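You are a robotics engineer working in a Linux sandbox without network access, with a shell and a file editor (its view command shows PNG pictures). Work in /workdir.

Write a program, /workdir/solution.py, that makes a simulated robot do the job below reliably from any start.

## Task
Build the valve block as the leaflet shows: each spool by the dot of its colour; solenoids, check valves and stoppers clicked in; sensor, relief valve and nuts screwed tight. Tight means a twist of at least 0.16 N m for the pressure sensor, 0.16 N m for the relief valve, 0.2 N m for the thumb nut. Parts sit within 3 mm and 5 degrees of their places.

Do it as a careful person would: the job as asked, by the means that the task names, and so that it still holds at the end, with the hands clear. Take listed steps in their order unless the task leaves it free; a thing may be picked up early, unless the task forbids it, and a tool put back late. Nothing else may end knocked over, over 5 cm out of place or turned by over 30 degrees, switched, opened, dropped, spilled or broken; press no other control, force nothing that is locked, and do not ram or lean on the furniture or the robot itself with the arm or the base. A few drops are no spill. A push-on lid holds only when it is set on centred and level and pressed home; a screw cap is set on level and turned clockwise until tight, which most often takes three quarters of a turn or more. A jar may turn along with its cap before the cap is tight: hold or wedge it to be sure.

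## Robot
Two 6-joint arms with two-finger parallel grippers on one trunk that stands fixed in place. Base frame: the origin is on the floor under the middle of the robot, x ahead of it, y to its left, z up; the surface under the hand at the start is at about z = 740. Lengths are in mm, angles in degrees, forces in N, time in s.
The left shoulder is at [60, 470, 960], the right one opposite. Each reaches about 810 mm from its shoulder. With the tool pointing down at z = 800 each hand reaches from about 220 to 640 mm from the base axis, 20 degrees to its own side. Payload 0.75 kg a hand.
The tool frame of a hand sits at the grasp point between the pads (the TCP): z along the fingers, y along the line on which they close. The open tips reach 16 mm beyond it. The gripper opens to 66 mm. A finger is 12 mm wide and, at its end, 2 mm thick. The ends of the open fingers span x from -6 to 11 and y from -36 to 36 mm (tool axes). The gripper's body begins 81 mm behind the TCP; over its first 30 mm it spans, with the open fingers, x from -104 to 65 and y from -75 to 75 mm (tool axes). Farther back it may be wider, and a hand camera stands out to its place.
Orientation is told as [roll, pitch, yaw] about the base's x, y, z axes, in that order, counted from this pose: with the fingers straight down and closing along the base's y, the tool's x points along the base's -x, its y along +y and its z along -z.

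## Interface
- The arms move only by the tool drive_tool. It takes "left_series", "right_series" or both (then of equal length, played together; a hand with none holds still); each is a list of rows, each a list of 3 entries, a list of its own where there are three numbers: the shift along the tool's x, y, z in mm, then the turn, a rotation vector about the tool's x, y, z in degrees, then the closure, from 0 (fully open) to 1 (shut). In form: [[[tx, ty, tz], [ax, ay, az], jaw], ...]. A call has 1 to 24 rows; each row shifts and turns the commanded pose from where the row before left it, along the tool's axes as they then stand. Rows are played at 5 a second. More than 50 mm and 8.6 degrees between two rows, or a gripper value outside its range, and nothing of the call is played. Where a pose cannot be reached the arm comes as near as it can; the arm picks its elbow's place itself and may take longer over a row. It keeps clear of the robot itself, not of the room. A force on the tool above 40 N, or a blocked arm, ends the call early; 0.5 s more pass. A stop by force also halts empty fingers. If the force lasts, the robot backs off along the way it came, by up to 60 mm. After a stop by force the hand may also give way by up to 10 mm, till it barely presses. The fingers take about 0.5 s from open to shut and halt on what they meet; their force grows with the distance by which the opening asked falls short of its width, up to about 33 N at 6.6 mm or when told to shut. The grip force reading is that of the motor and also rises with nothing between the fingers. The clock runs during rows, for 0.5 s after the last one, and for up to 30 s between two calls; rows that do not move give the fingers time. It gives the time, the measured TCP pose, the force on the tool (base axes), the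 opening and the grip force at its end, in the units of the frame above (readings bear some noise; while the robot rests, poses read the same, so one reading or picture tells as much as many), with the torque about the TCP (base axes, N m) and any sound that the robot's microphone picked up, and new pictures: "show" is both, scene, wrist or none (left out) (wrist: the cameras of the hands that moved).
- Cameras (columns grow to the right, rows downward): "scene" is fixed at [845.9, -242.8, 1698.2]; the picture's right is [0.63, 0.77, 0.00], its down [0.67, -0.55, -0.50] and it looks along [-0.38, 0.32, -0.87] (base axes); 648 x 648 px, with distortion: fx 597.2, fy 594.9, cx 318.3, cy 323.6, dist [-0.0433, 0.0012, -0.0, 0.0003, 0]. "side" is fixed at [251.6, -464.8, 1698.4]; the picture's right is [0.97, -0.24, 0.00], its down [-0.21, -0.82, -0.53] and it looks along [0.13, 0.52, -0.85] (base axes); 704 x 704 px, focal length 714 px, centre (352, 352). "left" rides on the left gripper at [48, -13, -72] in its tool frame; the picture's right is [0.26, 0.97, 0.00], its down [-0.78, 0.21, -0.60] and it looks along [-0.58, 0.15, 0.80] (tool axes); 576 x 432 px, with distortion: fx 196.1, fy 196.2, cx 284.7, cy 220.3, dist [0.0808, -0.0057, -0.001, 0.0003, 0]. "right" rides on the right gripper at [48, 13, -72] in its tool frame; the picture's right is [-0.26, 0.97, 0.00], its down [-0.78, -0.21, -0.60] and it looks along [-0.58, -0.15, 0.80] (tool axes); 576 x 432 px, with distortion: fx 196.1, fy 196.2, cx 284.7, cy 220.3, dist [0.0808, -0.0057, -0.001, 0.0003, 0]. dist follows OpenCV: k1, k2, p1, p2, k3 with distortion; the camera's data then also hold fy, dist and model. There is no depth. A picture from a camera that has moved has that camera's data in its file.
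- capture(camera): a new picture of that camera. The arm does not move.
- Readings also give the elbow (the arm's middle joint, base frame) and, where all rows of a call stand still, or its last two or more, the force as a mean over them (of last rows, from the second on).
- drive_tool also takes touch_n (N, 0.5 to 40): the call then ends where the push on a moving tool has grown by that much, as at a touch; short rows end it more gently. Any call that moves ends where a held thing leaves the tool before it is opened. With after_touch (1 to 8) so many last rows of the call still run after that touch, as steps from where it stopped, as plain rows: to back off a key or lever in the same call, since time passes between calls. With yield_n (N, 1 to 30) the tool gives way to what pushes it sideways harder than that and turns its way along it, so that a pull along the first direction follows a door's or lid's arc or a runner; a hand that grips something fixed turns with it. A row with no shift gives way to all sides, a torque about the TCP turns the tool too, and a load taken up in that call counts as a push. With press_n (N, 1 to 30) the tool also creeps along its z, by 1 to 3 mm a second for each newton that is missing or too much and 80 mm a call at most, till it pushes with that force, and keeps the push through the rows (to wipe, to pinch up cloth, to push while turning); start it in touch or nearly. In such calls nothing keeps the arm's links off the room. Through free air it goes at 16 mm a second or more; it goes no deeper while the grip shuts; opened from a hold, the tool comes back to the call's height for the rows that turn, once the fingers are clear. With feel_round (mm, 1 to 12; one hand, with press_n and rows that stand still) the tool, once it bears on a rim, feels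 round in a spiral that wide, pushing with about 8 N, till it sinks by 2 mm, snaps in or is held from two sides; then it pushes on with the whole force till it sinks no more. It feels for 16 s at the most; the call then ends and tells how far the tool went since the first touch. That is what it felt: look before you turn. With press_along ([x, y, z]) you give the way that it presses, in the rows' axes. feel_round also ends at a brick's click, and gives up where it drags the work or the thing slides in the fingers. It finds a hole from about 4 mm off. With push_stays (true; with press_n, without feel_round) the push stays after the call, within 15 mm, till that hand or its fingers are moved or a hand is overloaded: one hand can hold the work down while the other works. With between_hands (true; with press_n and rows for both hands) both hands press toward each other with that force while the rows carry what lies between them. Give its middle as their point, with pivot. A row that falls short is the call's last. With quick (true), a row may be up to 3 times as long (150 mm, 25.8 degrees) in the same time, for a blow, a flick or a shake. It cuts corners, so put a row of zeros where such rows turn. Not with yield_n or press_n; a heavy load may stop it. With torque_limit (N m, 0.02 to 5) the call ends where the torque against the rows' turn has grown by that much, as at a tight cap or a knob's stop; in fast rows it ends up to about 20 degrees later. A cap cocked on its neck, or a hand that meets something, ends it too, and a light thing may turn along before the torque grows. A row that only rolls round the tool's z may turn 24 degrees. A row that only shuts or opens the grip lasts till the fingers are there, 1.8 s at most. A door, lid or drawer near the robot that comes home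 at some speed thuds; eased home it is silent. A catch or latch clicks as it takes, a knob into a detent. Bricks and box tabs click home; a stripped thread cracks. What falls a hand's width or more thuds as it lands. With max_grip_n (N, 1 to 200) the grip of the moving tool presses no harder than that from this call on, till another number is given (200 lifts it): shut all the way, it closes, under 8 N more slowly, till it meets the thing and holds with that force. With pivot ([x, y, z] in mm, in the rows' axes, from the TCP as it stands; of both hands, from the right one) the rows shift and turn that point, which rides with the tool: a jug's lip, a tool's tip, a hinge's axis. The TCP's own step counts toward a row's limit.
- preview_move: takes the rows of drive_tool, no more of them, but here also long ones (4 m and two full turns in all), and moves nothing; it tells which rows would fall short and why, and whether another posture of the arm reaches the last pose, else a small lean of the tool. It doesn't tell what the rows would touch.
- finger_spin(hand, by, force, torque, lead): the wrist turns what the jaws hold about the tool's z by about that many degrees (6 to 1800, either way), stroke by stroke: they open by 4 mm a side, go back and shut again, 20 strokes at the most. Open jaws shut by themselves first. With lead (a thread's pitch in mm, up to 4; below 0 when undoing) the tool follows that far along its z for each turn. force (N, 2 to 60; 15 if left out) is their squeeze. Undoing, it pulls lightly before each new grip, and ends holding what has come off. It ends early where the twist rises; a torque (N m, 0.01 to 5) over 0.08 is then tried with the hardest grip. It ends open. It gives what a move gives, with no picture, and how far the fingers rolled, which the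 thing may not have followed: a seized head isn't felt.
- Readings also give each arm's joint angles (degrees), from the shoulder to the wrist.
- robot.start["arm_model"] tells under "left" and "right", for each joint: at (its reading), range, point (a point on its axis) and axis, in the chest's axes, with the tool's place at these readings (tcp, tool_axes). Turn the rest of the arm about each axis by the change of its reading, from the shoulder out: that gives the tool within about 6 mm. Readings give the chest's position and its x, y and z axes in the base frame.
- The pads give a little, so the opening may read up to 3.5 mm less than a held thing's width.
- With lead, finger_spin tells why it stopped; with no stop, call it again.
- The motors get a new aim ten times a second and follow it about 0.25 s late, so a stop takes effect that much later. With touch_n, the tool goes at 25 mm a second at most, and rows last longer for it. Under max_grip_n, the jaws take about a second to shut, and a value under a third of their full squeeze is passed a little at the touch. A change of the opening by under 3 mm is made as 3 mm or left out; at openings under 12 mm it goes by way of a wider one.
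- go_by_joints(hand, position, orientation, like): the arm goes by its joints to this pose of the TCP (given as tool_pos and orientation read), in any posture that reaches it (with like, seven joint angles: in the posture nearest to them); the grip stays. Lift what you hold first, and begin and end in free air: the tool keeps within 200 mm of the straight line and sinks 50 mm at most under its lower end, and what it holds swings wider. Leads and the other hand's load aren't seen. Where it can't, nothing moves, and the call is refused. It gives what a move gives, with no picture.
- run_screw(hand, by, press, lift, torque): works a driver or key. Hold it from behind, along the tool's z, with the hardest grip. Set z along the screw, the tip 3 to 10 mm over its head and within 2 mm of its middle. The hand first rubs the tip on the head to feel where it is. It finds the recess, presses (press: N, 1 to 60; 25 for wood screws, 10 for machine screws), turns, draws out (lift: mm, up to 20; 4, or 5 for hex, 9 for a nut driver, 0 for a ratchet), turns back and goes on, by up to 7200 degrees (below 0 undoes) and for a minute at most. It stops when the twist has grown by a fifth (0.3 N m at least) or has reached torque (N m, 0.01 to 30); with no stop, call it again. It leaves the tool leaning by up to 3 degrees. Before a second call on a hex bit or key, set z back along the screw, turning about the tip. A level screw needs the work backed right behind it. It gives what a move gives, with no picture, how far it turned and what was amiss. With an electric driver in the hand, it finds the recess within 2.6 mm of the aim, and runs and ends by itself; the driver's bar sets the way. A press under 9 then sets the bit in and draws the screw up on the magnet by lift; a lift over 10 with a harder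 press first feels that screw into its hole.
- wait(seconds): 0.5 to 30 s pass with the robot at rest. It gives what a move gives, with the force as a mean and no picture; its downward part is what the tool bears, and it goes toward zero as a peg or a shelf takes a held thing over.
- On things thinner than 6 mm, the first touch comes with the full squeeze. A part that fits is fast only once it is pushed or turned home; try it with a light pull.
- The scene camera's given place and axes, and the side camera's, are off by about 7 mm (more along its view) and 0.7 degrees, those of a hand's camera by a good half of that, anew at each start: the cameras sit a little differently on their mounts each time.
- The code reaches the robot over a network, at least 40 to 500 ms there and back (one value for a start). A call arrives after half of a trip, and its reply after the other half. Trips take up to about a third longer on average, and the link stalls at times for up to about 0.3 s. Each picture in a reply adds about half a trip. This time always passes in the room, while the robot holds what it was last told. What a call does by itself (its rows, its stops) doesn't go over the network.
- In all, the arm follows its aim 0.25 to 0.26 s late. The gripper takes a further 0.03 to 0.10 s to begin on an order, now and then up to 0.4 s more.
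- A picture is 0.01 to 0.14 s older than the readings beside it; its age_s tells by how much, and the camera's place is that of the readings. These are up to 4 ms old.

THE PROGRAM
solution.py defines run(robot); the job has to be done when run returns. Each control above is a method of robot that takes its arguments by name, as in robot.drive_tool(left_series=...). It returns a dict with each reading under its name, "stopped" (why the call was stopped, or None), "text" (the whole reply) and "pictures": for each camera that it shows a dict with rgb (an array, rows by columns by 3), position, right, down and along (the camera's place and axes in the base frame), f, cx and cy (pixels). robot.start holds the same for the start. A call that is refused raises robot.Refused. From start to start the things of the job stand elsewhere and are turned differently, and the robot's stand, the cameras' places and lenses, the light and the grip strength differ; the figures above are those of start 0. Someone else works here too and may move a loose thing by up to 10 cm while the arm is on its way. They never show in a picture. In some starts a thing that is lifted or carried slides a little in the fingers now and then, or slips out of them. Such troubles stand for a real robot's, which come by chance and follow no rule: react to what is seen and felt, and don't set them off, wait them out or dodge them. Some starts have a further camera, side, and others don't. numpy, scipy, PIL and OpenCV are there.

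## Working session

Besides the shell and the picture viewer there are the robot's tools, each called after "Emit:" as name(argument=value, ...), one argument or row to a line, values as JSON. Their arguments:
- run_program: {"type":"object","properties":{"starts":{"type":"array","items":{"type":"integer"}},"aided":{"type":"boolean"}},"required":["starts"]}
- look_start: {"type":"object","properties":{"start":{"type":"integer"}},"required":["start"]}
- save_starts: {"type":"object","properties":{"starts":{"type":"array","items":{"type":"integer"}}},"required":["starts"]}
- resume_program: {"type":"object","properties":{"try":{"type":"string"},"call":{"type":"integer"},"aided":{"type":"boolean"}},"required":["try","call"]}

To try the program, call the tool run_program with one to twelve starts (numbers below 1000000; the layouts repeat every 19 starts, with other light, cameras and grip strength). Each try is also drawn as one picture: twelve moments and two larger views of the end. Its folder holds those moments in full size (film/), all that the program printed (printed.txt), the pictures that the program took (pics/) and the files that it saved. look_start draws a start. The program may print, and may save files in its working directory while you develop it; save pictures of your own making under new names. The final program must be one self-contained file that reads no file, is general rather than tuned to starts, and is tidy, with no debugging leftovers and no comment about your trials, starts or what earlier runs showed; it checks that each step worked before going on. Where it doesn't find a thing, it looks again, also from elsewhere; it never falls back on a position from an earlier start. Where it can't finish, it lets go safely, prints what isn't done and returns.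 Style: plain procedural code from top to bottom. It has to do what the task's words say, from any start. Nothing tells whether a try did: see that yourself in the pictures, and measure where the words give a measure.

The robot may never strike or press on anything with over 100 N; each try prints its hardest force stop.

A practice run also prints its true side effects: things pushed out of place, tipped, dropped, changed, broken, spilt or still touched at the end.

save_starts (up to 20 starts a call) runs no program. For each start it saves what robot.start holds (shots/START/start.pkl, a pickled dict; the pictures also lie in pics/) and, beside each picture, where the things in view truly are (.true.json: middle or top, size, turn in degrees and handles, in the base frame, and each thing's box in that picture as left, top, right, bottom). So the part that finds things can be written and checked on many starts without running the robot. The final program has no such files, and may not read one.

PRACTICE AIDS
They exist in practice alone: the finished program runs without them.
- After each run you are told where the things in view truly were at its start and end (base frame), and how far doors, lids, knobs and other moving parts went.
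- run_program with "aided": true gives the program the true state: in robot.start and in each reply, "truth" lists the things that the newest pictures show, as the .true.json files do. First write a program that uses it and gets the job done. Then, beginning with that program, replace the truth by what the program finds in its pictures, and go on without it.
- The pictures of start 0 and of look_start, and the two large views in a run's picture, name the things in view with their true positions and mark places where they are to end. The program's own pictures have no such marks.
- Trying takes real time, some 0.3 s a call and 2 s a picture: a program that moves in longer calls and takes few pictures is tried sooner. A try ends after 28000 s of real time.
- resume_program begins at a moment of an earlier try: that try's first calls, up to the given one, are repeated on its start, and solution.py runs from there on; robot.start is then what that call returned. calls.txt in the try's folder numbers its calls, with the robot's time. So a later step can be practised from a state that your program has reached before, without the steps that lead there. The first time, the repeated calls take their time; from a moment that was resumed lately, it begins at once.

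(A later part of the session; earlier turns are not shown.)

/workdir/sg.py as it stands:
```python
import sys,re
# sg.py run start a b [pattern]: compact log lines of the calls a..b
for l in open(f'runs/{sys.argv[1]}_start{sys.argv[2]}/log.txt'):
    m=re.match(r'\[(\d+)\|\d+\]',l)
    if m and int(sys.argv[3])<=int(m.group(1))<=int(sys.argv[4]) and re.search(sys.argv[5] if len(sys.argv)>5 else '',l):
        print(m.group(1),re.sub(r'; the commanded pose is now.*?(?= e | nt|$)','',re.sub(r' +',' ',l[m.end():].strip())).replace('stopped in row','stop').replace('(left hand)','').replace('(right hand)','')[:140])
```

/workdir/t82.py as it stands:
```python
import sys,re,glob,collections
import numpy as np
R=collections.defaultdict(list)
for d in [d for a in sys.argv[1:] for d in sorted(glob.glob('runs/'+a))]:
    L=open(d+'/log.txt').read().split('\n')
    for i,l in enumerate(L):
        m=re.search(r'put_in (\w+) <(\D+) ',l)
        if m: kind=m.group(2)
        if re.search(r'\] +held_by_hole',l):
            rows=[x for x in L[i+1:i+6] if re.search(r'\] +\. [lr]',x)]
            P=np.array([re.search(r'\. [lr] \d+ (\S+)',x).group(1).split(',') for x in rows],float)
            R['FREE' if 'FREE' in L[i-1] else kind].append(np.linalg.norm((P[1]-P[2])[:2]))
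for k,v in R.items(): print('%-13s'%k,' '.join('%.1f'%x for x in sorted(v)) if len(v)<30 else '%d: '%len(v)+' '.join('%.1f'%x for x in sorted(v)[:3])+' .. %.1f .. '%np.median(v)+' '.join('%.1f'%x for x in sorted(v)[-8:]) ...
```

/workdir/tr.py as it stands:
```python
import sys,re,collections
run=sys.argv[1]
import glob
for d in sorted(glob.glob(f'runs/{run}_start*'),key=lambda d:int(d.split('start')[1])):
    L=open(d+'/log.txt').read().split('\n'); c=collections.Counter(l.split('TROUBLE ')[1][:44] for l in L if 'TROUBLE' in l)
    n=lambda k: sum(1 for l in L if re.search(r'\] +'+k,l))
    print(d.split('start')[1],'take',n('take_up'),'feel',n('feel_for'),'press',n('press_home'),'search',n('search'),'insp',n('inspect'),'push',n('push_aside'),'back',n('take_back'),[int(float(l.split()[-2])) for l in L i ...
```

Emit:
run_program(
  starts=[75,76,77,78,79,80,81,82,83,86,93,112],
  aided=true,
)

```text
start 75: the program ran to its end; ended at 1567 s after 679 calls; force stops 0; side effects: none; picture: runs/029_start75/film.png
truly, at the start (base frame, mm): red spool middle [424.0, 386.0, 764.0], turned -100.0 degrees; blue spool middle [353.0, 354.0, 764.0], turned 9.0 degrees; red spool middle [368.0, 274.0, 764.0], turned -62.0 degrees; blue spool middle [460.0, 404.0, 768.0], turned -90.0 degrees; oil strainer middle [472.0, -364.0, 763.0], turned 60.0 degrees; retaining strap middle [320.0, 100.0, 758.0], turned -90.0 degrees; shift solenoid middle [386.0, 548.0, 754.0], turned -52.0 degrees; shift solenoid middle [625.0, 357.0, 754.0], turned -79.0 degrees; shift solenoid middle [572.0, 145.0, 754.0], turned -14.0 degrees; shift solenoid middle [583.0, -1.0, 754.0], turned -64.0 degrees; check valve middle [350.0, -43.0, 748.0], turned 71.0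 degrees; port stopper middle [263.0, -215.0, 751.0], turned -160.0 degrees; thumb nut middle [372.0, -175.0, 753.0], turned 147.0 degrees; check valve middle [458.0, -178.0, 759.0], turned -90.0 degrees; port stopper middle [430.0, -333.0, 750.0], turned 48.0 degrees; thumb nut middle [604.0, -197.0, 753.0], turned -176.0 degrees
truly, at the end (base frame, mm): red spool middle [467.0, 78.0, 784.0], turned -129.0 degrees; blue spool middle [467.0, 122.0, 784.0], turned -5.0 degrees; red spool middle [467.0, 166.0, 784.0], turned -85.0 degrees; blue spool middle [467.0, 34.0, 784.0], turned -134.0 degrees; retaining strap middle [467.0, 100.0, 840.0], turned -90.0 degrees; shift solenoid middle [467.0, 78.0, 820.0], turned 61.0 degrees; shift solenoid middle [467.0, 166.0, 820.0], turned 71.0 degrees; shift solenoid middle [467.0, 122.0, 820.0], turned 79.0 degrees; shift solenoid middle [467.0, 34.0, 820.0], turned 92.0 degrees; check valve middle [417.0, 46.0, 793.0], turned 173.0 degrees; port stopper middle [417.0, 82.0, 798.0], turned 65.0 degrees; thumb nut middle [467.0, 4.0, 857.0], turned 99.0 degrees; check valve middle [417.0, 154.0, 793.0], turned 26.0 degrees; port stopper middle [417.0, 118.0, 798.0], turned 22.0 degrees; thumb nut middle [467.0, 196.0, 857.0], turned 156.0 degrees; pressure sensor middle [417.0, 190.0, 815.0], turned -124.0 degrees
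The valve block is built.

start 76: the program ran to its end; ended at 1586 s after 684 calls; force stops 0; side effects: none; picture: runs/029_start76/film.png
truly, at the start (base frame, mm): red spool middle [460.0, 346.0, 768.0], turned -90.0 degrees; blue spool middle [609.0, 486.0, 764.0], turned -44.0 degrees; red spool middle [485.0, 253.0, 764.0], turned -166.0 degrees; blue spool middle [460.0, 404.0, 768.0], turned -90.0 degrees; oil strainer middle [553.0, 138.0, 763.0], turned -94.0 degrees; retaining strap middle [320.0, 100.0, 758.0], turned -90.0 degrees; shift solenoid middle [675.0, 340.0, 754.0], turned -20.0 degrees; shift solenoid middle [277.0, 328.0, 754.0], turned 5.0 degrees; shift solenoid middle [353.0, 258.0, 754.0], turned 97.0 degrees; shift solenoid middle [598.0, 97.0, 754.0], turned -82.0 degrees; check valve middle [363.0, -65.0, 748.0], turned -12.0 degrees; port stopper middle [543.0, 52.0, 751.0], turned -148.0 degrees; thumb nut middle [305.0, -83.0, 753.0], turned -144.0 degrees; check valve middle [357.0, -234.0, 748.0], turned -83.0 degrees; port stopper middle [344.0, -133.0, 751.0], turned -49.0 degrees; thumb nut middle [351.0, -300.0, 753.0], turned -10.0 degrees
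truly, at the end (base frame, mm): blue spool middle [467.0, 122.0, 784.0], turned -83.0 degrees; red spool middle [467.0, 166.0, 784.0], turned 134.0 degrees; oil strainer middle [417.0, 190.0, 784.0], turned -95.0 degrees; retaining strap middle [467.0, 100.0, 840.0], turned -90.0 degrees; shift solenoid middle [467.0, 166.0, 820.0], turned 101.0 degrees; shift solenoid middle [467.0, 34.0, 820.0], turned 68.0 degrees; shift solenoid middle [467.0, 122.0, 820.0], turned -137.0 degrees; shift solenoid middle [467.0, 78.0, 820.0], turned 68.0 degrees; check valve middle [417.0, 154.0, 793.0], turned -124.0 degrees; port stopper middle [417.0, 118.0, 798.0], turned -111.0 degrees; thumb nut middle [467.0, 4.0, 857.0], turned 174.0 degrees; check valve middle [417.0, 46.0, 794.0], turned 168.0 degrees; port stopper middle [417.0, 82.0, 798.0], turned 102.0 degrees; thumb nut middle [467.0, 196.0, 857.0], turned 101.0 degrees; pressure sensor middle [417.0, 190.0, 815.0], turned -112.0 degrees; relief valve middle [417.0, 10.0, 803.0], turned -90.0 degrees
The valve block is built.

start 77: the program ran to its end; ended at 1812 s after 731 calls; force stops 1, the hardest at 40 N; side effects: none; picture: runs/029_start77/film.png
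truly, at the start (base frame, mm): red spool middle [350.0, 332.0, 764.0], turned 164.0 degrees; blue spool middle [370.0, 419.0, 764.0], turned 121.0 degrees; red spool middle [368.0, 186.0, 764.0], turned -119.0 degrees; blue spool middle [353.0, 379.0, 764.0], turned 154.0 degrees; oil strainer middle [675.0, -265.0, 763.0], turned 76.0 degrees; retaining strap middle [370.0, 50.0, 758.0], turned -90.0 degrees; shift solenoid middle [476.0, 512.0, 754.0], turned -144.0 degrees; shift solenoid middle [600.0, 32.0, 754.0], turned -49.0 degrees; shift solenoid middle [628.0, 163.0, 754.0], turned 68.0 degrees; shift solenoid middle [691.0, 484.0, 754.0], turned 23.0 degrees; check valve middle [413.0, -194.0, 748.0], turned 9.0 degrees; port stopper middle [654.0, -91.0, 751.0], turned 47.0 degrees; thumb nut middle [412.0, -35.0, 753.0], turned 58.0 degrees; check valve middle [354.0, -219.0, 748.0], turned 99.0 degrees; port stopper middle [685.0, -328.0, 751.0], turned 32.0 degrees; thumb nut middle [556.0, -380.0, 753.0], turned 92.0 degrees
truly, at the end (base frame, mm): red spool middle [517.0, 28.0, 784.0], turned -13.0 degrees; blue spool middle [517.0, 72.0, 784.0], turned -53.0 degrees; red spool middle [517.0, 116.0, 784.0], turned -164.0 degrees; blue spool middle [517.0, -16.0, 784.0], turned -109.0 degrees; oil strainer middle [467.0, 140.0, 784.0], turned 137.0 degrees; retaining strap middle [517.0, 50.0, 840.0], turned -90.0 degrees; shift solenoid middle [517.0, 28.0, 820.0], turned 114.0 degrees; shift solenoid middle [517.0, -16.0, 820.0], turned 118.0 degrees; shift solenoid middle [517.0, 116.0, 820.0], turned 96.0 degrees; shift solenoid middle [517.0, 72.0, 820.0], turned 26.0 degrees; check valve middle [467.0, -4.0, 793.0], turned 161.0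 degrees; port stopper middle [467.0, 32.0, 798.0], turned 68.0 degrees; thumb nut middle [517.0, 146.0, 857.0], turned 59.0 degrees; check valve middle [467.0, 104.0, 793.0], turned -131.0 degrees; port stopper middle [467.0, 68.0, 798.0], turned 65.0 degrees; thumb nut middle [517.0, -46.0, 857.0], turned 100.0 degrees
The valve block is built.

start 78: the program ran to its end; ended at 1617 s after 673 calls; force stops 0; side effects: none; picture: runs/029_start78/film.png
truly, at the start (base frame, mm): red spool middle [377.0, 124.0, 764.0], turned -147.0 degrees; blue spool middle [346.0, 316.0, 764.0], turned -95.0 degrees; red spool middle [362.0, 9.0, 764.0], turned -95.0 degrees; blue spool middle [277.0, 120.0, 764.0], turned 116.0 degrees; oil strainer middle [277.0, -314.0, 763.0], turned 135.0 degrees; retaining strap middle [320.0, -100.0, 758.0], turned -90.0 degrees; shift solenoid middle [540.0, 329.0, 754.0], turned 47.0 degrees; shift solenoid middle [329.0, 134.0, 754.0], turned 102.0 degrees; shift solenoid middle [598.0, -138.0, 754.0], turned 9.0 degrees; shift solenoid middle [556.0, -43.0, 754.0], turned -116.0 degrees; check valve middle [371.0, -250.0, 748.0], turned -98.0 degrees; port stopper middle [319.0, -362.0, 751.0], turned 158.0 degrees; thumb nut middle [489.0, -444.0, 769.0], turned 170.0 degrees; check valve middle [304.0, -245.0, 748.0], turned 11.0 degrees; port stopper middle [362.0, -425.0, 751.0], turned 135.0 degrees; thumb nut middle [519.0, -496.0, 769.0], turned 130.0 degrees
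truly, at the end (base frame, mm): red spool middle [467.0, -34.0, 784.0], turned -164.0 degrees; red spool middle [467.0, -122.0, 784.0], turned -118.0 degrees; blue spool middle [467.0, -78.0, 784.0], turned 93.0 degrees; oil strainer middle [417.0, -10.0, 784.0], turned 179.0 degrees; retaining strap middle [468.0, -100.0, 840.0], turned -90.0 degrees; shift solenoid middle [467.0, -78.0, 820.0], turned -119.0 degrees; shift solenoid middle [467.0, -34.0, 820.0], turned 87.0 degrees; shift solenoid middle [467.0, -166.0, 820.0], turned -73.0 degrees; shift solenoid middle [467.0, -122.0, 820.0], turned 71.0 degrees; check valve middle [417.0, -46.0, 794.0], turned -77.0 degrees; port stopper middle [417.0, -118.0, 798.0], turned 154.0 degrees; thumb nut middle [467.0, -4.0, 857.0], turned -176.0 degrees; check valve middle [417.0, -154.0, 794.0], turned 115.0 degrees; port stopper middle [417.0, -82.0, 798.0], turned 127.0 degrees; thumb nut middle [467.0, -196.0, 857.0], turned 133.0 degrees; pressure sensor middle [417.0, -10.0, 815.0], turned 158.0 degrees
The valve block is built.

start 79: the program ran to its end; ended at 1656 s after 724 calls; force stops 0; side effects: none; picture: runs/029_start79/film.png
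truly, at the start (base frame, mm): red spool middle [356.0, 313.0, 764.0], turned -62.0 degrees; blue spool middle [485.0, 544.0, 764.0], turned -15.0 degrees; red spool middle [304.0, 273.0, 764.0], turned 112.0 degrees; blue spool middle [428.0, 545.0, 764.0], turned -6.0 degrees; oil strainer middle [612.0, 284.0, 763.0], turned 47.0 degrees; retaining strap middle [370.0, 150.0, 758.0], turned -90.0 degrees; shift solenoid middle [441.0, 631.0, 754.0], turned 91.0 degrees; shift solenoid middle [633.0, 129.0, 754.0], turned -51.0 degrees; shift solenoid middle [427.0, 315.0, 757.0], turned 104.0 degrees; shift solenoid middle [450.0, 456.0, 754.0], turned 140.0 degrees; check valve middle [462.0, -15.0, 748.0], turned 104.0 degrees; port stopper middle [578.0, 32.0, 751.0], turned -22.0 degrees; thumb nut middle [444.0, -57.0, 753.0], turned -19.0 degrees; check valve middle [375.0, -122.0, 748.0], turned -54.0 degrees; port stopper middle [634.0, 26.0, 751.0], turned -88.0 degrees; thumb nut middle [555.0, -210.0, 769.0], turned -164.0 degrees
truly, at the end (base frame, mm): red spool middle [517.0, 216.0, 784.0], turned -123.0 degrees; blue spool middle [517.0, 84.0, 784.0], turned -75.0 degrees; red spool middle [517.0, 128.0, 784.0], turned 112.0 degrees; blue spool middle [517.0, 172.0, 784.0], turned -50.0 degrees; oil strainer middle [467.0, 240.0, 784.0], turned 34.0 degrees; retaining strap middle [517.0, 151.0, 840.0], turned -90.0 degrees; shift solenoid middle [517.0, 172.0, 820.0], turned 67.0 degrees; shift solenoid middle [517.0, 84.0, 820.0], turned 100.0 degrees; shift solenoid middle [517.0, 128.0, 820.0], turned -142.0 degrees; shift solenoid middle [517.0, 216.0, 820.0], turned 60.0 degrees; check valve middle [467.0, 96.0, 793.0], turned 102.0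 degrees; port stopper middle [467.0, 168.0, 798.0], turned 105.0 degrees; thumb nut middle [517.0, 54.0, 857.0], turned -24.0 degrees; check valve middle [467.0, 204.0, 793.0], turned -121.0 degrees; port stopper middle [467.0, 132.0, 798.0], turned 103.0 degrees; thumb nut middle [517.0, 246.0, 857.0], turned -98.0 degrees
The valve block is built.

start 80: the program ran to its end; ended at 1444 s after 616 calls; force stops 3, the hardest at 54 N; side effects: none; picture: runs/029_start80/film.png
truly, at the start (base frame, mm): red spool middle [272.0, 103.0, 764.0], turned -126.0 degrees; blue spool middle [424.0, 271.0, 764.0], turned 86.0 degrees; red spool middle [346.0, 5.0, 764.0], turned -130.0 degrees; blue spool middle [203.0, 75.0, 764.0], turned -33.0 degrees; oil strainer middle [559.0, -85.0, 763.0], turned -75.0 degrees; retaining strap middle [270.0, -150.0, 758.0], turned -90.0 degrees; shift solenoid middle [293.0, 239.0, 754.0], turned -166.0 degrees; shift solenoid middle [523.0, 78.0, 754.0], turned -124.0 degrees; shift solenoid middle [533.0, 165.0, 754.0], turned 161.0 degrees; shift solenoid middle [519.0, -33.0, 754.0], turned -70.0 degrees; check valve middle [369.0, -412.0, 748.0], turned 75.0 degrees; port stopper middle [641.0, -456.0, 751.0], turned -108.0 degrees; thumb nut middle [504.0, -291.0, 753.0], turned -134.0 degrees; check valve middle [374.0, -476.0, 748.0], turned 86.0 degrees; port stopper middle [292.0, -391.0, 751.0], turned -116.0 degrees; thumb nut middle [428.0, -491.0, 769.0], turned -41.0 degrees
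truly, at the end (base frame, mm): red spool middle [417.0, -84.0, 784.0], turned -141.0 degrees; blue spool middle [417.0, -216.0, 784.0], turned 79.0 degrees; red spool middle [417.0, -172.0, 784.0], turned -153.0 degrees; blue spool middle [417.0, -128.0, 784.0], turned 29.0 degrees; oil strainer middle [367.0, -60.0, 784.0], turned -60.0 degrees; retaining strap middle [417.0, -150.0, 840.0], turned -90.0 degrees; shift solenoid middle [417.0, -172.0, 820.0], turned 152.0 degrees; shift solenoid middle [417.0, -216.0, 820.0], turned -68.0 degrees; shift solenoid middle [417.0, -84.0, 820.0], turned 90.0 degrees; shift solenoid middle [417.0, -128.0, 820.0], turned 64.0 degrees; check valve middle [367.0, -204.0, 793.0], turned 124.0 degrees; port stopper middle [367.0, -132.0, 798.0], turned 76.0 degrees; thumb nut middle [417.0, -54.0, 857.0], turned -146.0 degrees; check valve middle [367.0, -96.0, 794.0], turned -109.0 degrees; port stopper middle [367.0, -168.0, 798.0], turned -114.0 degrees; thumb nut middle [417.0, -246.0, 857.0], turned -46.0 degrees
The valve block is built.

start 81: the program ran to its end; ended at 1715 s after 696 calls; force stops 0; side effects: none; picture: runs/029_start81/film.png
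truly, at the start (base frame, mm): red spool middle [270.0, 344.0, 764.0], turned -62.0 degrees; blue spool middle [340.0, 469.0, 764.0], turned -165.0 degrees; red spool middle [365.0, 359.0, 764.0], turned -120.0 degrees; blue spool middle [382.0, 409.0, 764.0], turned 107.0 degrees; oil strainer middle [624.0, 175.0, 763.0], turned 9.0 degrees; retaining strap middle [320.0, 200.0, 758.0], turned -90.0 degrees; shift solenoid middle [622.0, 457.0, 754.0], turned -51.0 degrees; shift solenoid middle [566.0, 178.0, 754.0], turned -59.0 degrees; shift solenoid middle [565.0, 286.0, 754.0], turned -17.0 degrees; shift solenoid middle [276.0, 443.0, 754.0], turned 121.0 degrees; check valve middle [421.0, 32.0, 748.0], turned -112.0 degrees; port stopper middle [617.0, -66.0, 751.0], turned 166.0 degrees; thumb nut middle [469.0, -192.0, 769.0], turned -158.0 degrees; check valve middle [519.0, -50.0, 759.0], turned 80.0 degrees; port stopper middle [261.0, 132.0, 751.0], turned -178.0 degrees; thumb nut middle [478.0, -248.0, 753.0], turned 114.0 degrees
truly, at the end (base frame, mm): red spool middle [467.0, 178.0, 784.0], turned -70.0 degrees; blue spool middle [467.0, 222.0, 784.0], turned 161.0 degrees; red spool middle [467.0, 266.0, 784.0], turned 173.0 degrees; blue spool middle [467.0, 134.0, 784.0], turned 23.0 degrees; oil strainer middle [417.0, 290.0, 784.0], turned 39.0 degrees; retaining strap middle [467.0, 200.0, 840.0], turned -90.0 degrees; shift solenoid middle [467.0, 134.0, 820.0], turned 96.0 degrees; shift solenoid middle [467.0, 178.0, 820.0], turned -89.0 degrees; shift solenoid middle [467.0, 222.0, 820.0], turned -102.0 degrees; shift solenoid middle [467.0, 266.0, 820.0], turned -59.0 degrees; check valve middle [417.0, 146.0, 793.0], turned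 165.0 degrees; port stopper middle [417.0, 218.0, 798.0], turned -132.0 degrees; thumb nut middle [467.0, 104.0, 857.0], turned -55.0 degrees; check valve middle [417.0, 254.0, 793.0], turned -175.0 degrees; port stopper middle [417.0, 182.0, 798.0], turned -108.0 degrees; thumb nut middle [467.0, 296.0, 857.0], turned 152.0 degrees
The valve block is built.

start 82: the program ran to its end; ended at 1458 s after 639 calls; force stops 1, the hardest at 40 N; side effects: none; picture: runs/029_start82/film.png
truly, at the start (base frame, mm): red spool middle [353.0, 356.0, 764.0], turned -17.0 degrees; blue spool middle [372.0, 556.0, 764.0], turned -135.0 degrees; red spool middle [388.0, 295.0, 764.0], turned -86.0 degrees; blue spool middle [361.0, 409.0, 764.0], turned 171.0 degrees; oil strainer middle [590.0, -241.0, 763.0], turned 7.0 degrees; retaining strap middle [320.0, 100.0, 758.0], turned -90.0 degrees; shift solenoid middle [367.0, 231.0, 754.0], turned 88.0 degrees; shift solenoid middle [581.0, 360.0, 754.0], turned -48.0 degrees; shift solenoid middle [584.0, 302.0, 754.0], turned -31.0 degrees; shift solenoid middle [314.0, 284.0, 754.0], turned 77.0 degrees; check valve middle [458.0, -130.0, 759.0], turned -90.0 degrees; port stopper middle [338.0, -223.0, 751.0], turned -70.0 degrees; thumb nut middle [396.0, -126.0, 753.0], turned -20.0 degrees; check valve middle [416.0, -214.0, 748.0], turned -135.0 degrees; port stopper middle [702.0, -274.0, 751.0], turned -106.0 degrees; thumb nut middle [555.0, -338.0, 753.0], turned 18.0 degrees
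truly, at the end (base frame, mm): red spool middle [467.0, 78.0, 784.0], turned -39.0 degrees; blue spool middle [467.0, 122.0, 784.0], turned 173.0 degrees; red spool middle [467.0, 166.0, 784.0], turned -108.0 degrees; blue spool middle [467.0, 34.0, 784.0], turned -66.0 degrees; oil strainer middle [417.0, 190.0, 784.0], turned 113.0 degrees; retaining strap middle [467.0, 100.0, 840.0], turned -90.0 degrees; shift solenoid middle [467.0, 78.0, 820.0], turned -37.0 degrees; shift solenoid middle [467.0, 166.0, 820.0], turned 133.0 degrees; shift solenoid middle [467.0, 122.0, 820.0], turned 161.0 degrees; shift solenoid middle [467.0, 34.0, 820.0], turned 67.0 degrees; check valve middle [417.0, 154.0, 793.0], turned -172.0 degrees; port stopper middle [417.0, 82.0, 798.0], turned 75.0 degrees; thumb nut middle [467.0, 4.0, 857.0], turned -34.0 degrees; check valve middle [417.0, 46.0, 793.0], turned 141.0 degrees; port stopper middle [417.0, 118.0, 798.0], turned -76.0 degrees; thumb nut middle [467.0, 196.0, 857.0], turned -32.0 degrees
The valve block is built.

start 83: the program ran to its end; ended at 1858 s after 750 calls; force stops 1, the hardest at 40 N; side effects: none; picture: runs/029_start83/film.png
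truly, at the start (base frame, mm): red spool middle [394.0, 100.0, 764.0], turned -50.0 degrees; blue spool middle [368.0, 393.0, 764.0], turned 112.0 degrees; red spool middle [336.0, 183.0, 764.0], turned 121.0 degrees; blue spool middle [437.0, 148.0, 764.0], turned -3.0 degrees; oil strainer middle [398.0, -191.0, 763.0], turned 37.0 degrees; retaining strap middle [370.0, -50.0, 758.0], turned -90.0 degrees; shift solenoid middle [334.0, 103.0, 754.0], turned 151.0 degrees; shift solenoid middle [611.0, -12.0, 754.0], turned -48.0 degrees; shift solenoid middle [619.0, -160.0, 754.0], turned -137.0 degrees; shift solenoid middle [625.0, 370.0, 754.0], turned 86.0 degrees; check valve middle [306.0, -176.0, 748.0], turned 150.0 degrees; port stopper middle [671.0, -258.0, 751.0], turned -118.0 degrees; thumb nut middle [467.0, -337.0, 753.0], turned -24.0 degrees; check valve middle [378.0, -304.0, 748.0], turned -79.0 degrees; port stopper middle [546.0, -200.0, 755.0], turned 142.0 degrees; thumb nut middle [592.0, -438.0, 769.0], turned 104.0 degrees
truly, at the end (base frame, mm): red spool middle [517.0, -72.0, 784.0], turned -65.0 degrees; blue spool middle [517.0, -28.0, 784.0], turned -85.0 degrees; red spool middle [517.0, 16.0, 784.0], turned 98.0 degrees; blue spool middle [517.0, -116.0, 784.0], turned -91.0 degrees; oil strainer middle [467.0, 40.0, 784.0], turned 80.0 degrees; retaining strap middle [517.0, -50.0, 840.0], turned -90.0 degrees; shift solenoid middle [517.0, 16.0, 820.0], turned 100.0 degrees; shift solenoid middle [517.0, -28.0, 820.0], turned 37.0 degrees; shift solenoid middle [517.0, -116.0, 820.0], turned -80.0 degrees; shift solenoid middle [517.0, -72.0, 820.0], turned 137.0 degrees; check valve middle [467.0, -104.0, 794.0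], turned 145.0 degrees; port stopper middle [467.0, -68.0, 798.0], turned -98.0 degrees; thumb nut middle [517.0, -146.0, 857.0], turned -70.0 degrees; check valve middle [467.0, 4.0, 793.0], turned -158.0 degrees; port stopper middle [467.0, -32.0, 798.0], turned 91.0 degrees; thumb nut middle [517.0, 46.0, 857.0], turned 16.0 degrees
The valve block is built.

start 86: the program ran to its end; ended at 1647 s after 658 calls; force stops 0; side effects: none; picture: runs/029_start86/film.png
truly, at the start (base frame, mm): red spool middle [341.0, 62.0, 764.0], turned -148.0 degrees; blue spool middle [373.0, 256.0, 764.0], turned -48.0 degrees; red spool middle [267.0, -10.0, 764.0], turned -67.0 degrees; blue spool middle [521.0, 231.0, 764.0], turned 88.0 degrees; oil strainer middle [348.0, -210.0, 759.0], turned 89.0 degrees; retaining strap middle [320.0, -200.0, 758.0], turned -90.0 degrees; shift solenoid middle [708.0, 148.0, 754.0], turned -29.0 degrees; shift solenoid middle [598.0, -131.0, 754.0], turned 100.0 degrees; shift solenoid middle [559.0, -239.0, 754.0], turned 18.0 degrees; shift solenoid middle [611.0, 136.0, 754.0], turned 161.0 degrees; check valve middle [402.0, -356.0, 748.0], turned -40.0 degrees; port stopper middle [382.0, -532.0, 751.0], turned -44.0 degrees; thumb nut middle [574.0, -322.0, 753.0], turned 31.0 degrees; check valve middle [458.0, -478.0, 759.0], turned -90.0 degrees; port stopper middle [343.0, -408.0, 751.0], turned 29.0 degrees; thumb nut middle [313.0, -358.0, 753.0], turned 30.0 degrees
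truly, at the end (base frame, mm): red spool middle [467.0, -134.0, 784.0], turned -159.0 degrees; blue spool middle [467.0, -178.0, 784.0], turned -92.0 degrees; red spool middle [467.0, -222.0, 784.0], turned -105.0 degrees; blue spool middle [467.0, -266.0, 784.0], turned 52.0 degrees; oil strainer middle [417.0, -110.0, 784.0], turned -148.0 degrees; retaining strap middle [467.0, -200.0, 840.0], turned -90.0 degrees; shift solenoid middle [467.0, -134.0, 820.0], turned 93.0 degrees; shift solenoid middle [467.0, -178.0, 820.0], turned -9.0 degrees; shift solenoid middle [467.0, -266.0, 820.0], turned 79.0 degrees; shift solenoid middle [467.0, -222.0, 820.0], turned 79.0 degrees; check valve middle [417.0, -146.0, 794.0], turned -103.0 degrees; port stopper middle [417.0, -218.0, 798.0], turned -36.0 degrees; thumb nut middle [467.0, -296.0, 857.0], turned 5.0 degrees; check valve middle [417.0, -254.0, 794.0], turned 39.0 degrees; port stopper middle [417.0, -182.0, 798.0], turned 20.0 degrees; thumb nut middle [467.0, -104.0, 857.0], turned 15.0 degrees
The valve block is built.

start 93: the program ran to its end; ended at 1548 s after 660 calls; force stops 0; side effects: none; picture: runs/029_start93/film.png
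truly, at the start (base frame, mm): red spool middle [351.0, 111.0, 764.0], turned -116.0 degrees; blue spool middle [554.0, 317.0, 764.0], turned 138.0 degrees; red spool middle [392.0, 96.0, 764.0], turned 19.0 degrees; blue spool middle [269.0, 163.0, 764.0], turned 166.0 degrees; oil strainer middle [347.0, -399.0, 763.0], turned 4.0 degrees; retaining strap middle [320.0, -100.0, 758.0], turned -90.0 degrees; shift solenoid middle [273.0, 68.0, 754.0], turned -86.0 degrees; shift solenoid middle [668.0, 110.0, 754.0], turned -4.0 degrees; shift solenoid middle [300.0, 328.0, 754.0], turned 7.0 degrees; shift solenoid middle [624.0, 195.0, 754.0], turned -33.0 degrees; check valve middle [454.0, -250.0, 748.0], turned -131.0 degrees; port stopper middle [614.0, -352.0, 751.0], turned 102.0 degrees; thumb nut middle [503.0, -346.0, 769.0], turned 64.0 degrees; check valve middle [567.0, -371.0, 748.0], turned 41.0 degrees; port stopper middle [303.0, -277.0, 751.0], turned 69.0 degrees; thumb nut middle [508.0, -535.0, 753.0], turned 82.0 degrees
truly, at the end (base frame, mm): red spool middle [467.0, -122.0, 784.0], turned -134.0 degrees; blue spool middle [467.0, -166.0, 784.0], turned 12.0 degrees; red spool middle [467.0, -34.0, 784.0], turned 3.0 degrees; blue spool middle [467.0, -78.0, 784.0], turned 135.0 degrees; oil strainer middle [417.0, -10.0, 784.0], turned 26.0 degrees; retaining strap middle [468.0, -100.0, 840.0], turned -90.0 degrees; shift solenoid middle [467.0, -166.0, 820.0], turned -92.0 degrees; shift solenoid middle [467.0, -122.0, 820.0], turned -78.0 degrees; shift solenoid middle [467.0, -78.0, 820.0], turned 142.0 degrees; shift solenoid middle [467.0, -34.0, 820.0], turned 91.0 degrees; check valve middle [417.0, -154.0, 793.0], turned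 130.0 degrees; port stopper middle [417.0, -82.0, 798.0], turned 116.0 degrees; thumb nut middle [467.0, -4.0, 857.0], turned 79.0 degrees; check valve middle [417.0, -46.0, 794.0], turned -91.0 degrees; port stopper middle [417.0, -118.0, 798.0], turned 33.0 degrees; thumb nut middle [467.0, -196.0, 857.0], turned 107.0 degrees
The valve block is built.

start 112: the program ran to its end; ended at 2140 s after 853 calls; force stops 0; side effects: none; picture: runs/029_start112/film.png
truly, at the start (base frame, mm): red spool middle [351.0, 111.0, 764.0], turned -116.0 degrees; blue spool middle [554.0, 317.0, 764.0], turned 138.0 degrees; red spool middle [392.0, 97.0, 764.0], turned 19.0 degrees; blue spool middle [269.0, 163.0, 764.0], turned 166.0 degrees; oil strainer middle [348.0, -399.0, 763.0], turned 4.0 degrees; retaining strap middle [320.0, -100.0, 758.0], turned -90.0 degrees; shift solenoid middle [273.0, 68.0, 754.0], turned -86.0 degrees; shift solenoid middle [668.0, 111.0, 754.0], turned -4.0 degrees; shift solenoid middle [300.0, 328.0, 754.0], turned 7.0 degrees; shift solenoid middle [624.0, 195.0, 754.0], turned -32.0 degrees; check valve middle [455.0, -250.0, 748.0], turned -131.0 degrees; port stopper middle [614.0, -352.0, 751.0], turned 102.0 degrees; thumb nut middle [503.0, -346.0, 769.0], turned 64.0 degrees; check valve middle [567.0, -371.0, 748.0], turned 41.0 degrees; port stopper middle [303.0, -277.0, 751.0], turned 69.0 degrees; thumb nut middle [508.0, -535.0, 753.0], turned 82.0 degrees
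truly, at the end (base frame, mm): red spool middle [467.0, -122.0, 784.0], turned -135.0 degrees; blue spool middle [467.0, -166.0, 784.0], turned 17.0 degrees; red spool middle [467.0, -34.0, 784.0], turned 8.0 degrees; blue spool middle [467.0, -78.0, 784.0], turned 135.0 degrees; oil strainer middle [417.0, -10.0, 784.0], turned 17.0 degrees; retaining strap middle [467.0, -100.0, 840.0], turned -90.0 degrees; shift solenoid middle [467.0, -166.0, 820.0], turned -84.0 degrees; shift solenoid middle [467.0, -122.0, 820.0], turned -53.0 degrees; shift solenoid middle [467.0, -78.0, 820.0], turned 144.0 degrees; shift solenoid middle [467.0, -34.0, 820.0], turned 102.0 degrees; check valve middle [417.0, -46.0, 793.0], turned -121.0 degrees; port stopper middle [417.0, -118.0, 798.0], turned -155.0 degrees; thumb nut middle [467.0, -4.0, 857.0], turned 67.0 degrees; check valve middle [417.0, -154.0, 793.0], turned 107.0 degrees; port stopper middle [417.0, -82.0, 798.0], turned 40.0 degrees; thumb nut middle [467.0, -196.0, 857.0], turned 92.0 degrees
The valve block is built.
```

```bash
cd /workdir; cp -r src bak/src_e; python3 t82.py '029_*'; python3 tr.py 029 | cut -c1-280; grep -E "TROUBLE|take_up <|push_aside" runs/029_start112/log.txt | head -24 | sed -E 's/ +/ /g' | cut -c1-120
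```

```text
red spool     0.1 0.3 0.3 0.4 0.5 0.5 0.5 0.6 0.6 0.6 0.6 0.7 0.7 0.8 0.8 0.9 0.9 1.0 1.1 1.2 1.7 2.0 2.4 2.5
blue spool    0.2 0.3 0.3 0.3 0.5 0.6 0.7 0.7 0.7 0.8 0.8 0.8 0.8 0.8 0.9 0.9 0.9 0.9 1.0 1.8 1.8 1.8 1.9 2.0
solenoid      2.1 2.1
strap         1.3 1.5 1.5 1.6 1.6 1.7 1.7 1.8 1.9 2.0 2.1 2.1
nut           0.2 0.3 0.3 0.3 0.5 0.5 0.5 0.5 0.6 0.6 0.6 0.7 0.8 0.8 0.8 0.9 0.9 1.0 1.2 1.3 1.4 1.4 1.7 3.4
strainer      0.4 0.6 0.7 0.7 0.8 0.8 0.8 0.9 1.1 1.3 1.3 2.1
sensor        0.5 0.6 0.7 0.8 0.8 0.9 1.0 1.0 1.0 1.2 1.2 1.5 12.2
relief valve  0.1 0.2 0.3 0.7 1.0 1.0 1.3 2.0 2.6 2.8 3.5 3.6
check valve   0.2 0.2 0.4 0.4 0.6 1.0 1.1 1.1 1.2 1.2 1.3 1.3 1.4 1.6
stopper       0.5
75 take 22 feel 2 press 2 search 1 insp 0 push 0 back 0 [2280, 2280, 1080, 1095] {'the arm was stopped on its way: stopped in r': 1}
76 take 23 feel 0 press 2 search 1 insp 1 push 0 back 0 [2257, 2205, 1117, 1095] {}
77 take 24 feel 0 press 2 search 3 insp 0 push 0 back 0 [2212, 2265, 1095, 1095] {'the arm was stopped on its way: stopped in r': 1, 'the nut slipped in the fingers': 1, 'the relief valve slipped in the fingers': 1}
78 take 23 feel 0 press 0 search 0 insp 0 push 0 back 0 [2205, 2400, 1102, 1087] {}
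79 take 25 feel 0 press 2 search 0 insp 0 push 0 back 0 [2280, 2190, 1095, 1110] {'the sensor did not go in': 1}
80 take 25 feel 0 press 0 search 0 insp 0 push 0 back 0 [2205, 2212, 1102, 1095] {'the fingers did not get down beside the chec': 1, 'the fingers missed the check valve': 1, 'the stopper did not go in': 1}
81 take 26 feel 0 press 2 search 1 insp 0 push 0 back 0 [2182, 2197, 1102, 1080] {'the arm was stopped on its way: stopped in r': 1}
82 take 20 feel 0 press 2 search 0 insp 0 push 0 back 0 [2280, 2197, 1110, 1072] {}
83 take 24 feel 0 press 1 search 3 insp 4 push 2 back 0 [2197, 2392, 1147, 1102] {"the solenoid can't be got at": 1, 'the arm was stopped on its way: stopped in r': 2, 'the check valve slipped in the fingers': 1}
86 take 26 feel 0 press 1 search 0 insp 0 push 0 back 0 [2220, 2190, 1110, 1087] {}
93 take 24 feel 0 press 0 search 0 insp 0 push 0 back 0 [2190, 2460, 1155, 1095] {}
112 take 32 feel 1 press 3 search 3 insp 0 push 0 back 0 [2235, 2490, 1162, 1095] {'the strainer slipped in the fingers': 1, 'the fingers did not get down beside the chec': 4, 'the arm was stopped on its way: stopped in r': 2}
[48|292] take_up <right red spool 392,97,764 b-30 cost 0/2 -> seat 468,-33,783>
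[67|330] take_up <right red spool 351,112,764 b-23 cost 0/2 -> seat 468,-121,783>
[86|371] take_up <right blue spool 270,164,764 b-23 cost 0/3 -> seat 468,-77,783>
[105|411] take_up <left blue spool 553,318,764 b-53 cost 0/9 -> seat 468,-165,783>
[126|462] take_up <left solenoid 300,329,754 b-45 cost 0/4 -> seat 468,-77,819>
[150|533] take_up <right solenoid 274,68,755 b60 cost 0/6 -> seat 468,-165,819>
[171|587] take_up <left solenoid 624,197,754 b-105 cost 0/17 -> table 273,160,754>
[186|618] take_up <left solenoid 276,160,755 b-53 cost 0/5 -> seat 468,-33,819>
[211|690] take_up <left solenoid 668,110,754 b-135 cost 0/28 -> table 329,76,754>
[228|730] take_up <right solenoid 329,80,754 b53 cost 0/10 -> seat 468,-121,819>
[257|790] take_up <right strap 321,-99,759 b-90 cost 0/0 -> seat 468,-99,840>
[279|833] take_up <right nut 511,-535,753 b0 cost 0/0 -> seat 469,-195,857>
[325|964] take_up <right nut 505,-345,768 b-15 cost 0/0 -> seat 468,-3,857>
[430|1181] take_up <right strainer 350,-399,763 b-7 cost 0/0 -> seat 418,-9,783>
[435|1191] TROUBLE the strainer slipped in the fingers
[444|1222] take_up <right strainer 348,-401,763 b-7 cost 0/0 -> seat 418,-9,783>
[466|1269] take_up <right sensor 572,-192,753 b82 cost 0/16 -> table 371,-442,752>
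[481|1306] take_up <right sensor 370,-444,752 b-53 cost 0/5 -> seat 418,-9,815>
[551|1450] take_up <right relief valve 578,-301,753 b-98 cost 0/14 -> table 357,-624,754>
[565|1483] take_up <right relief valve 356,-622,753 b-45 cost 0/4 -> seat 419,-189,805>
[657|1665] take_up <right check valve 569,-370,748 b-90* cost 0/18 -> table 385,-456,748>
[670|1697] take_up <right check valve 385,-454,746 b-53 cost 0/5 -> seat 418,-153,793>
[699|1761] take_up <right check valve 456,-250,748 b-0E cost 0/37 -> table 273,-470,748>
[702|1768] TROUBLE the fingers did not get down beside the check valve
```

```bash
cd /workdir; python3 sg.py 029 112 695 760 'take_up|measure|TROUBLE|\. r [3-7] ' | sed -E 's/ T-?0\.[0-9]+//' | cut -c1-120 | head -50
```

```text
699 measure <check valve 456,-249,747 t82 y-4 sh0.56 sn0.71> 2 e 0.7,-0.0,0.1 t80 y-131
699 take_up <right check valve 456,-250,748 b-0E cost 0/37 -> table 273,-470,748>
700 . r 6 10.0,-146.7,-19.7 m 1.2,0.2,0.1 F -2,0,1 w49.0
701 . r 5 11.0,-146.3,-29.2 m 1.5,0.4,7.6 F -8,-6,13 w49.8
702 . r 6 8.3,-147.5,16.0 m -0.5,-1.3,0.3 F -0,-0,-2 w49.0
702 TROUBLE the fingers did not get down beside the check valve
705 . r 4 -14.5,-217.4,-16.8 m 0.2,1.5,0.4 F -0,0,2 w66.0 PIC
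706 measure <check valve 456,-250,748 t90 y-2 sh0.53 sn0.64> 2 e 0.8,0.5,-0.8 t80 y-131
709 . r 3 9.0,-147.0,8.0 m -1.0,0.1,-0.1 F -2,-0,1 w66.0 PIC
709 measure <check valve 456,-250,748 t90 y-3 sh0.55 sn0.68> 2 e 1.1,0.5,-0.7 t80 y-131
709 take_up <right check valve 456,-250,748 b-0E cost 0/36 -> table 343,-456,748>
710 . r 6 11.2,-147.0,-18.3 m 1.6,0.2,1.7 F 0,1,2 w38.0
711 . r 5 10.5,-147.4,-30.6 m 1.2,-0.2,6.5 F -5,-6,14 w38.8
712 . r 6 10.5,-148.5,13.9 m -0.0,-1.0,-0.5 F 0,0,-2 w38.0
712 TROUBLE the fingers did not get down beside the check valve
715 measure <check valve 456,-250,748 t80 y-3 sh0.44 sn0.58> 2 e 0.5,0.4,-0.6 t80 y-131
718 measure <check valve 456,-249,749 t78 y-2 sh0.56 sn0.79> 2 e 0.4,0.4,-1.6 t80 y-131
718 take_up <right check valve 456,-250,748 b180E cost 0/40 -> table 329,-330,748>
719 . r 6 4.2,-153.6,-22.0 m -0.7,0.5,-1.0 F -2,-1,1 w38.0
720 . r 5 6.8,-153.8,-29.4 m -1.1,0.4,8.4 F -15,-10,25 w39.2
721 . r 6 -0.6,-152.6,14.9 m 0.6,0.7,0.0 F 2,1,-2 w38.0
721 TROUBLE the fingers did not get down beside the check valve
724 measure <check valve 456,-250,748 t81 y-3 sh0.52 sn0.63> 2 e 0.5,0.7,-0.6 t80 y-131
724 take_up <right check valve 456,-250,748 b180E cost 0/44 -> table 329,-330,748>
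725 . r 6 4.9,-153.4,-21.5 m -0.0,0.7,-0.5 F -2,-1,1 w38.0
726 . r 5 7.0,-154.5,-29.7 m -1.0,-0.3,8.1 F -16,-9,24 w39.2
727 . r 6 1.0,-154.9,13.4 m 2.0,-0.8,-1.2 F 1,2,-2 w38.0
727 TROUBLE the fingers did not get down beside the check valve
730 . r 4 26.5,-190.4,18.6 m -0.7,-0.0,0.8 F -2,-1,1 w66.0 PIC
733 measure <check valve 456,-249,747 t80 y-3 sh0.45 sn0.83> 2 e 0.7,0.2,0.2 t80 y-131
733 take_up <right check valve 456,-250,748 b-0E[7 0] cost 0/47 -> table 273,-470,748>
734 . r 6 6.7,-145.5,-19.7 m 2.0,0.2,0.6 F -2,-2,0 w43.0
735 . r 7 4.6,-147.2,-20.9 m -0.1,-1.5,-0.5 F -2,-1,2 w43.0
736 . r 5 6.0,-146.6,-37.0 m -1.8,-1.0,0.1 F -1,-1,0 w43.2
737 . r 3 7.0,-146.6,-36.8 m -0.8,-1.0,0.3 F -3,-0,3 w29.2
738 . r 6 -2.6,-145.7,7.3 m -1.5,1.3,-0.1 F 2,2,-2 w29.2 e -0.1,1.5,-1.0 t82 y-123
740 . r 4 -171.6,-365.3,-29.3 m 1.4,-1.3,1.4 F 1,-0,0 w29.2 e 0.2,0.5,-1.2 t92 y-30
741 . r 4 -171.7,-365.6,-37.9 m 1.5,-1.5,2.9 F -4,0,18 w29.0 e 0.3,0.8,-0.7 t89 y153
744 . r 6 -173.3,-364.8,6.4 m -1.6,0.1,-0.6 F -0,-0,-1 w37.8
747 measure <check valve 275,-468,748 t90 y-1 sh0.66 sn0.84> 2 e -0.3,0.5,0.4 t90 y89
747 take_up <right check valve 275,-468,748 b-53 cost 0/6 -> seat 418,-45,793>
748 . r 6 -151.9,-368.9,-25.5 m -0.3,0.6,0.5 F -2,-0,1 w35.8
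749 . r 5 -152.5,-369.6,-42.6 m -0.9,-0.1,0.4 F -2,-1,6 w35.8
750 . r 3 -151.6,-370.0,-42.5 m 0.0,-0.4,0.4 F -3,0,6 w15.2
751 . r 6 -150.6,-370.9,1.6 m 1.0,-0.9,-0.8 F 3,-1,-1 w15.6 e -1.2,0.0,0.2 t90 y91
754 . r 6 -89.9,-354.6,36.5 m -1.8,-0.1,-1.4 F 0,-0,-1 w0.0 nt
754 TROUBLE the arm was stopped on its way: stop 4 : the held thing left the tool
755 . r 6 -91.7,-339.3,77.2 m -0.8,-0.4,-1.5 F 0,0,-1 w0.0
756 . r 6 -144.9,-342.8,108.2 m 2.8,0.6,-0.3 F 2,1,0 w66.0 PIC
758 measure <check valve 292,-483,747 t81 y-5 sh0.68 sn0.86> 2 e 1.0,0.1,0.2 t80 y108
```

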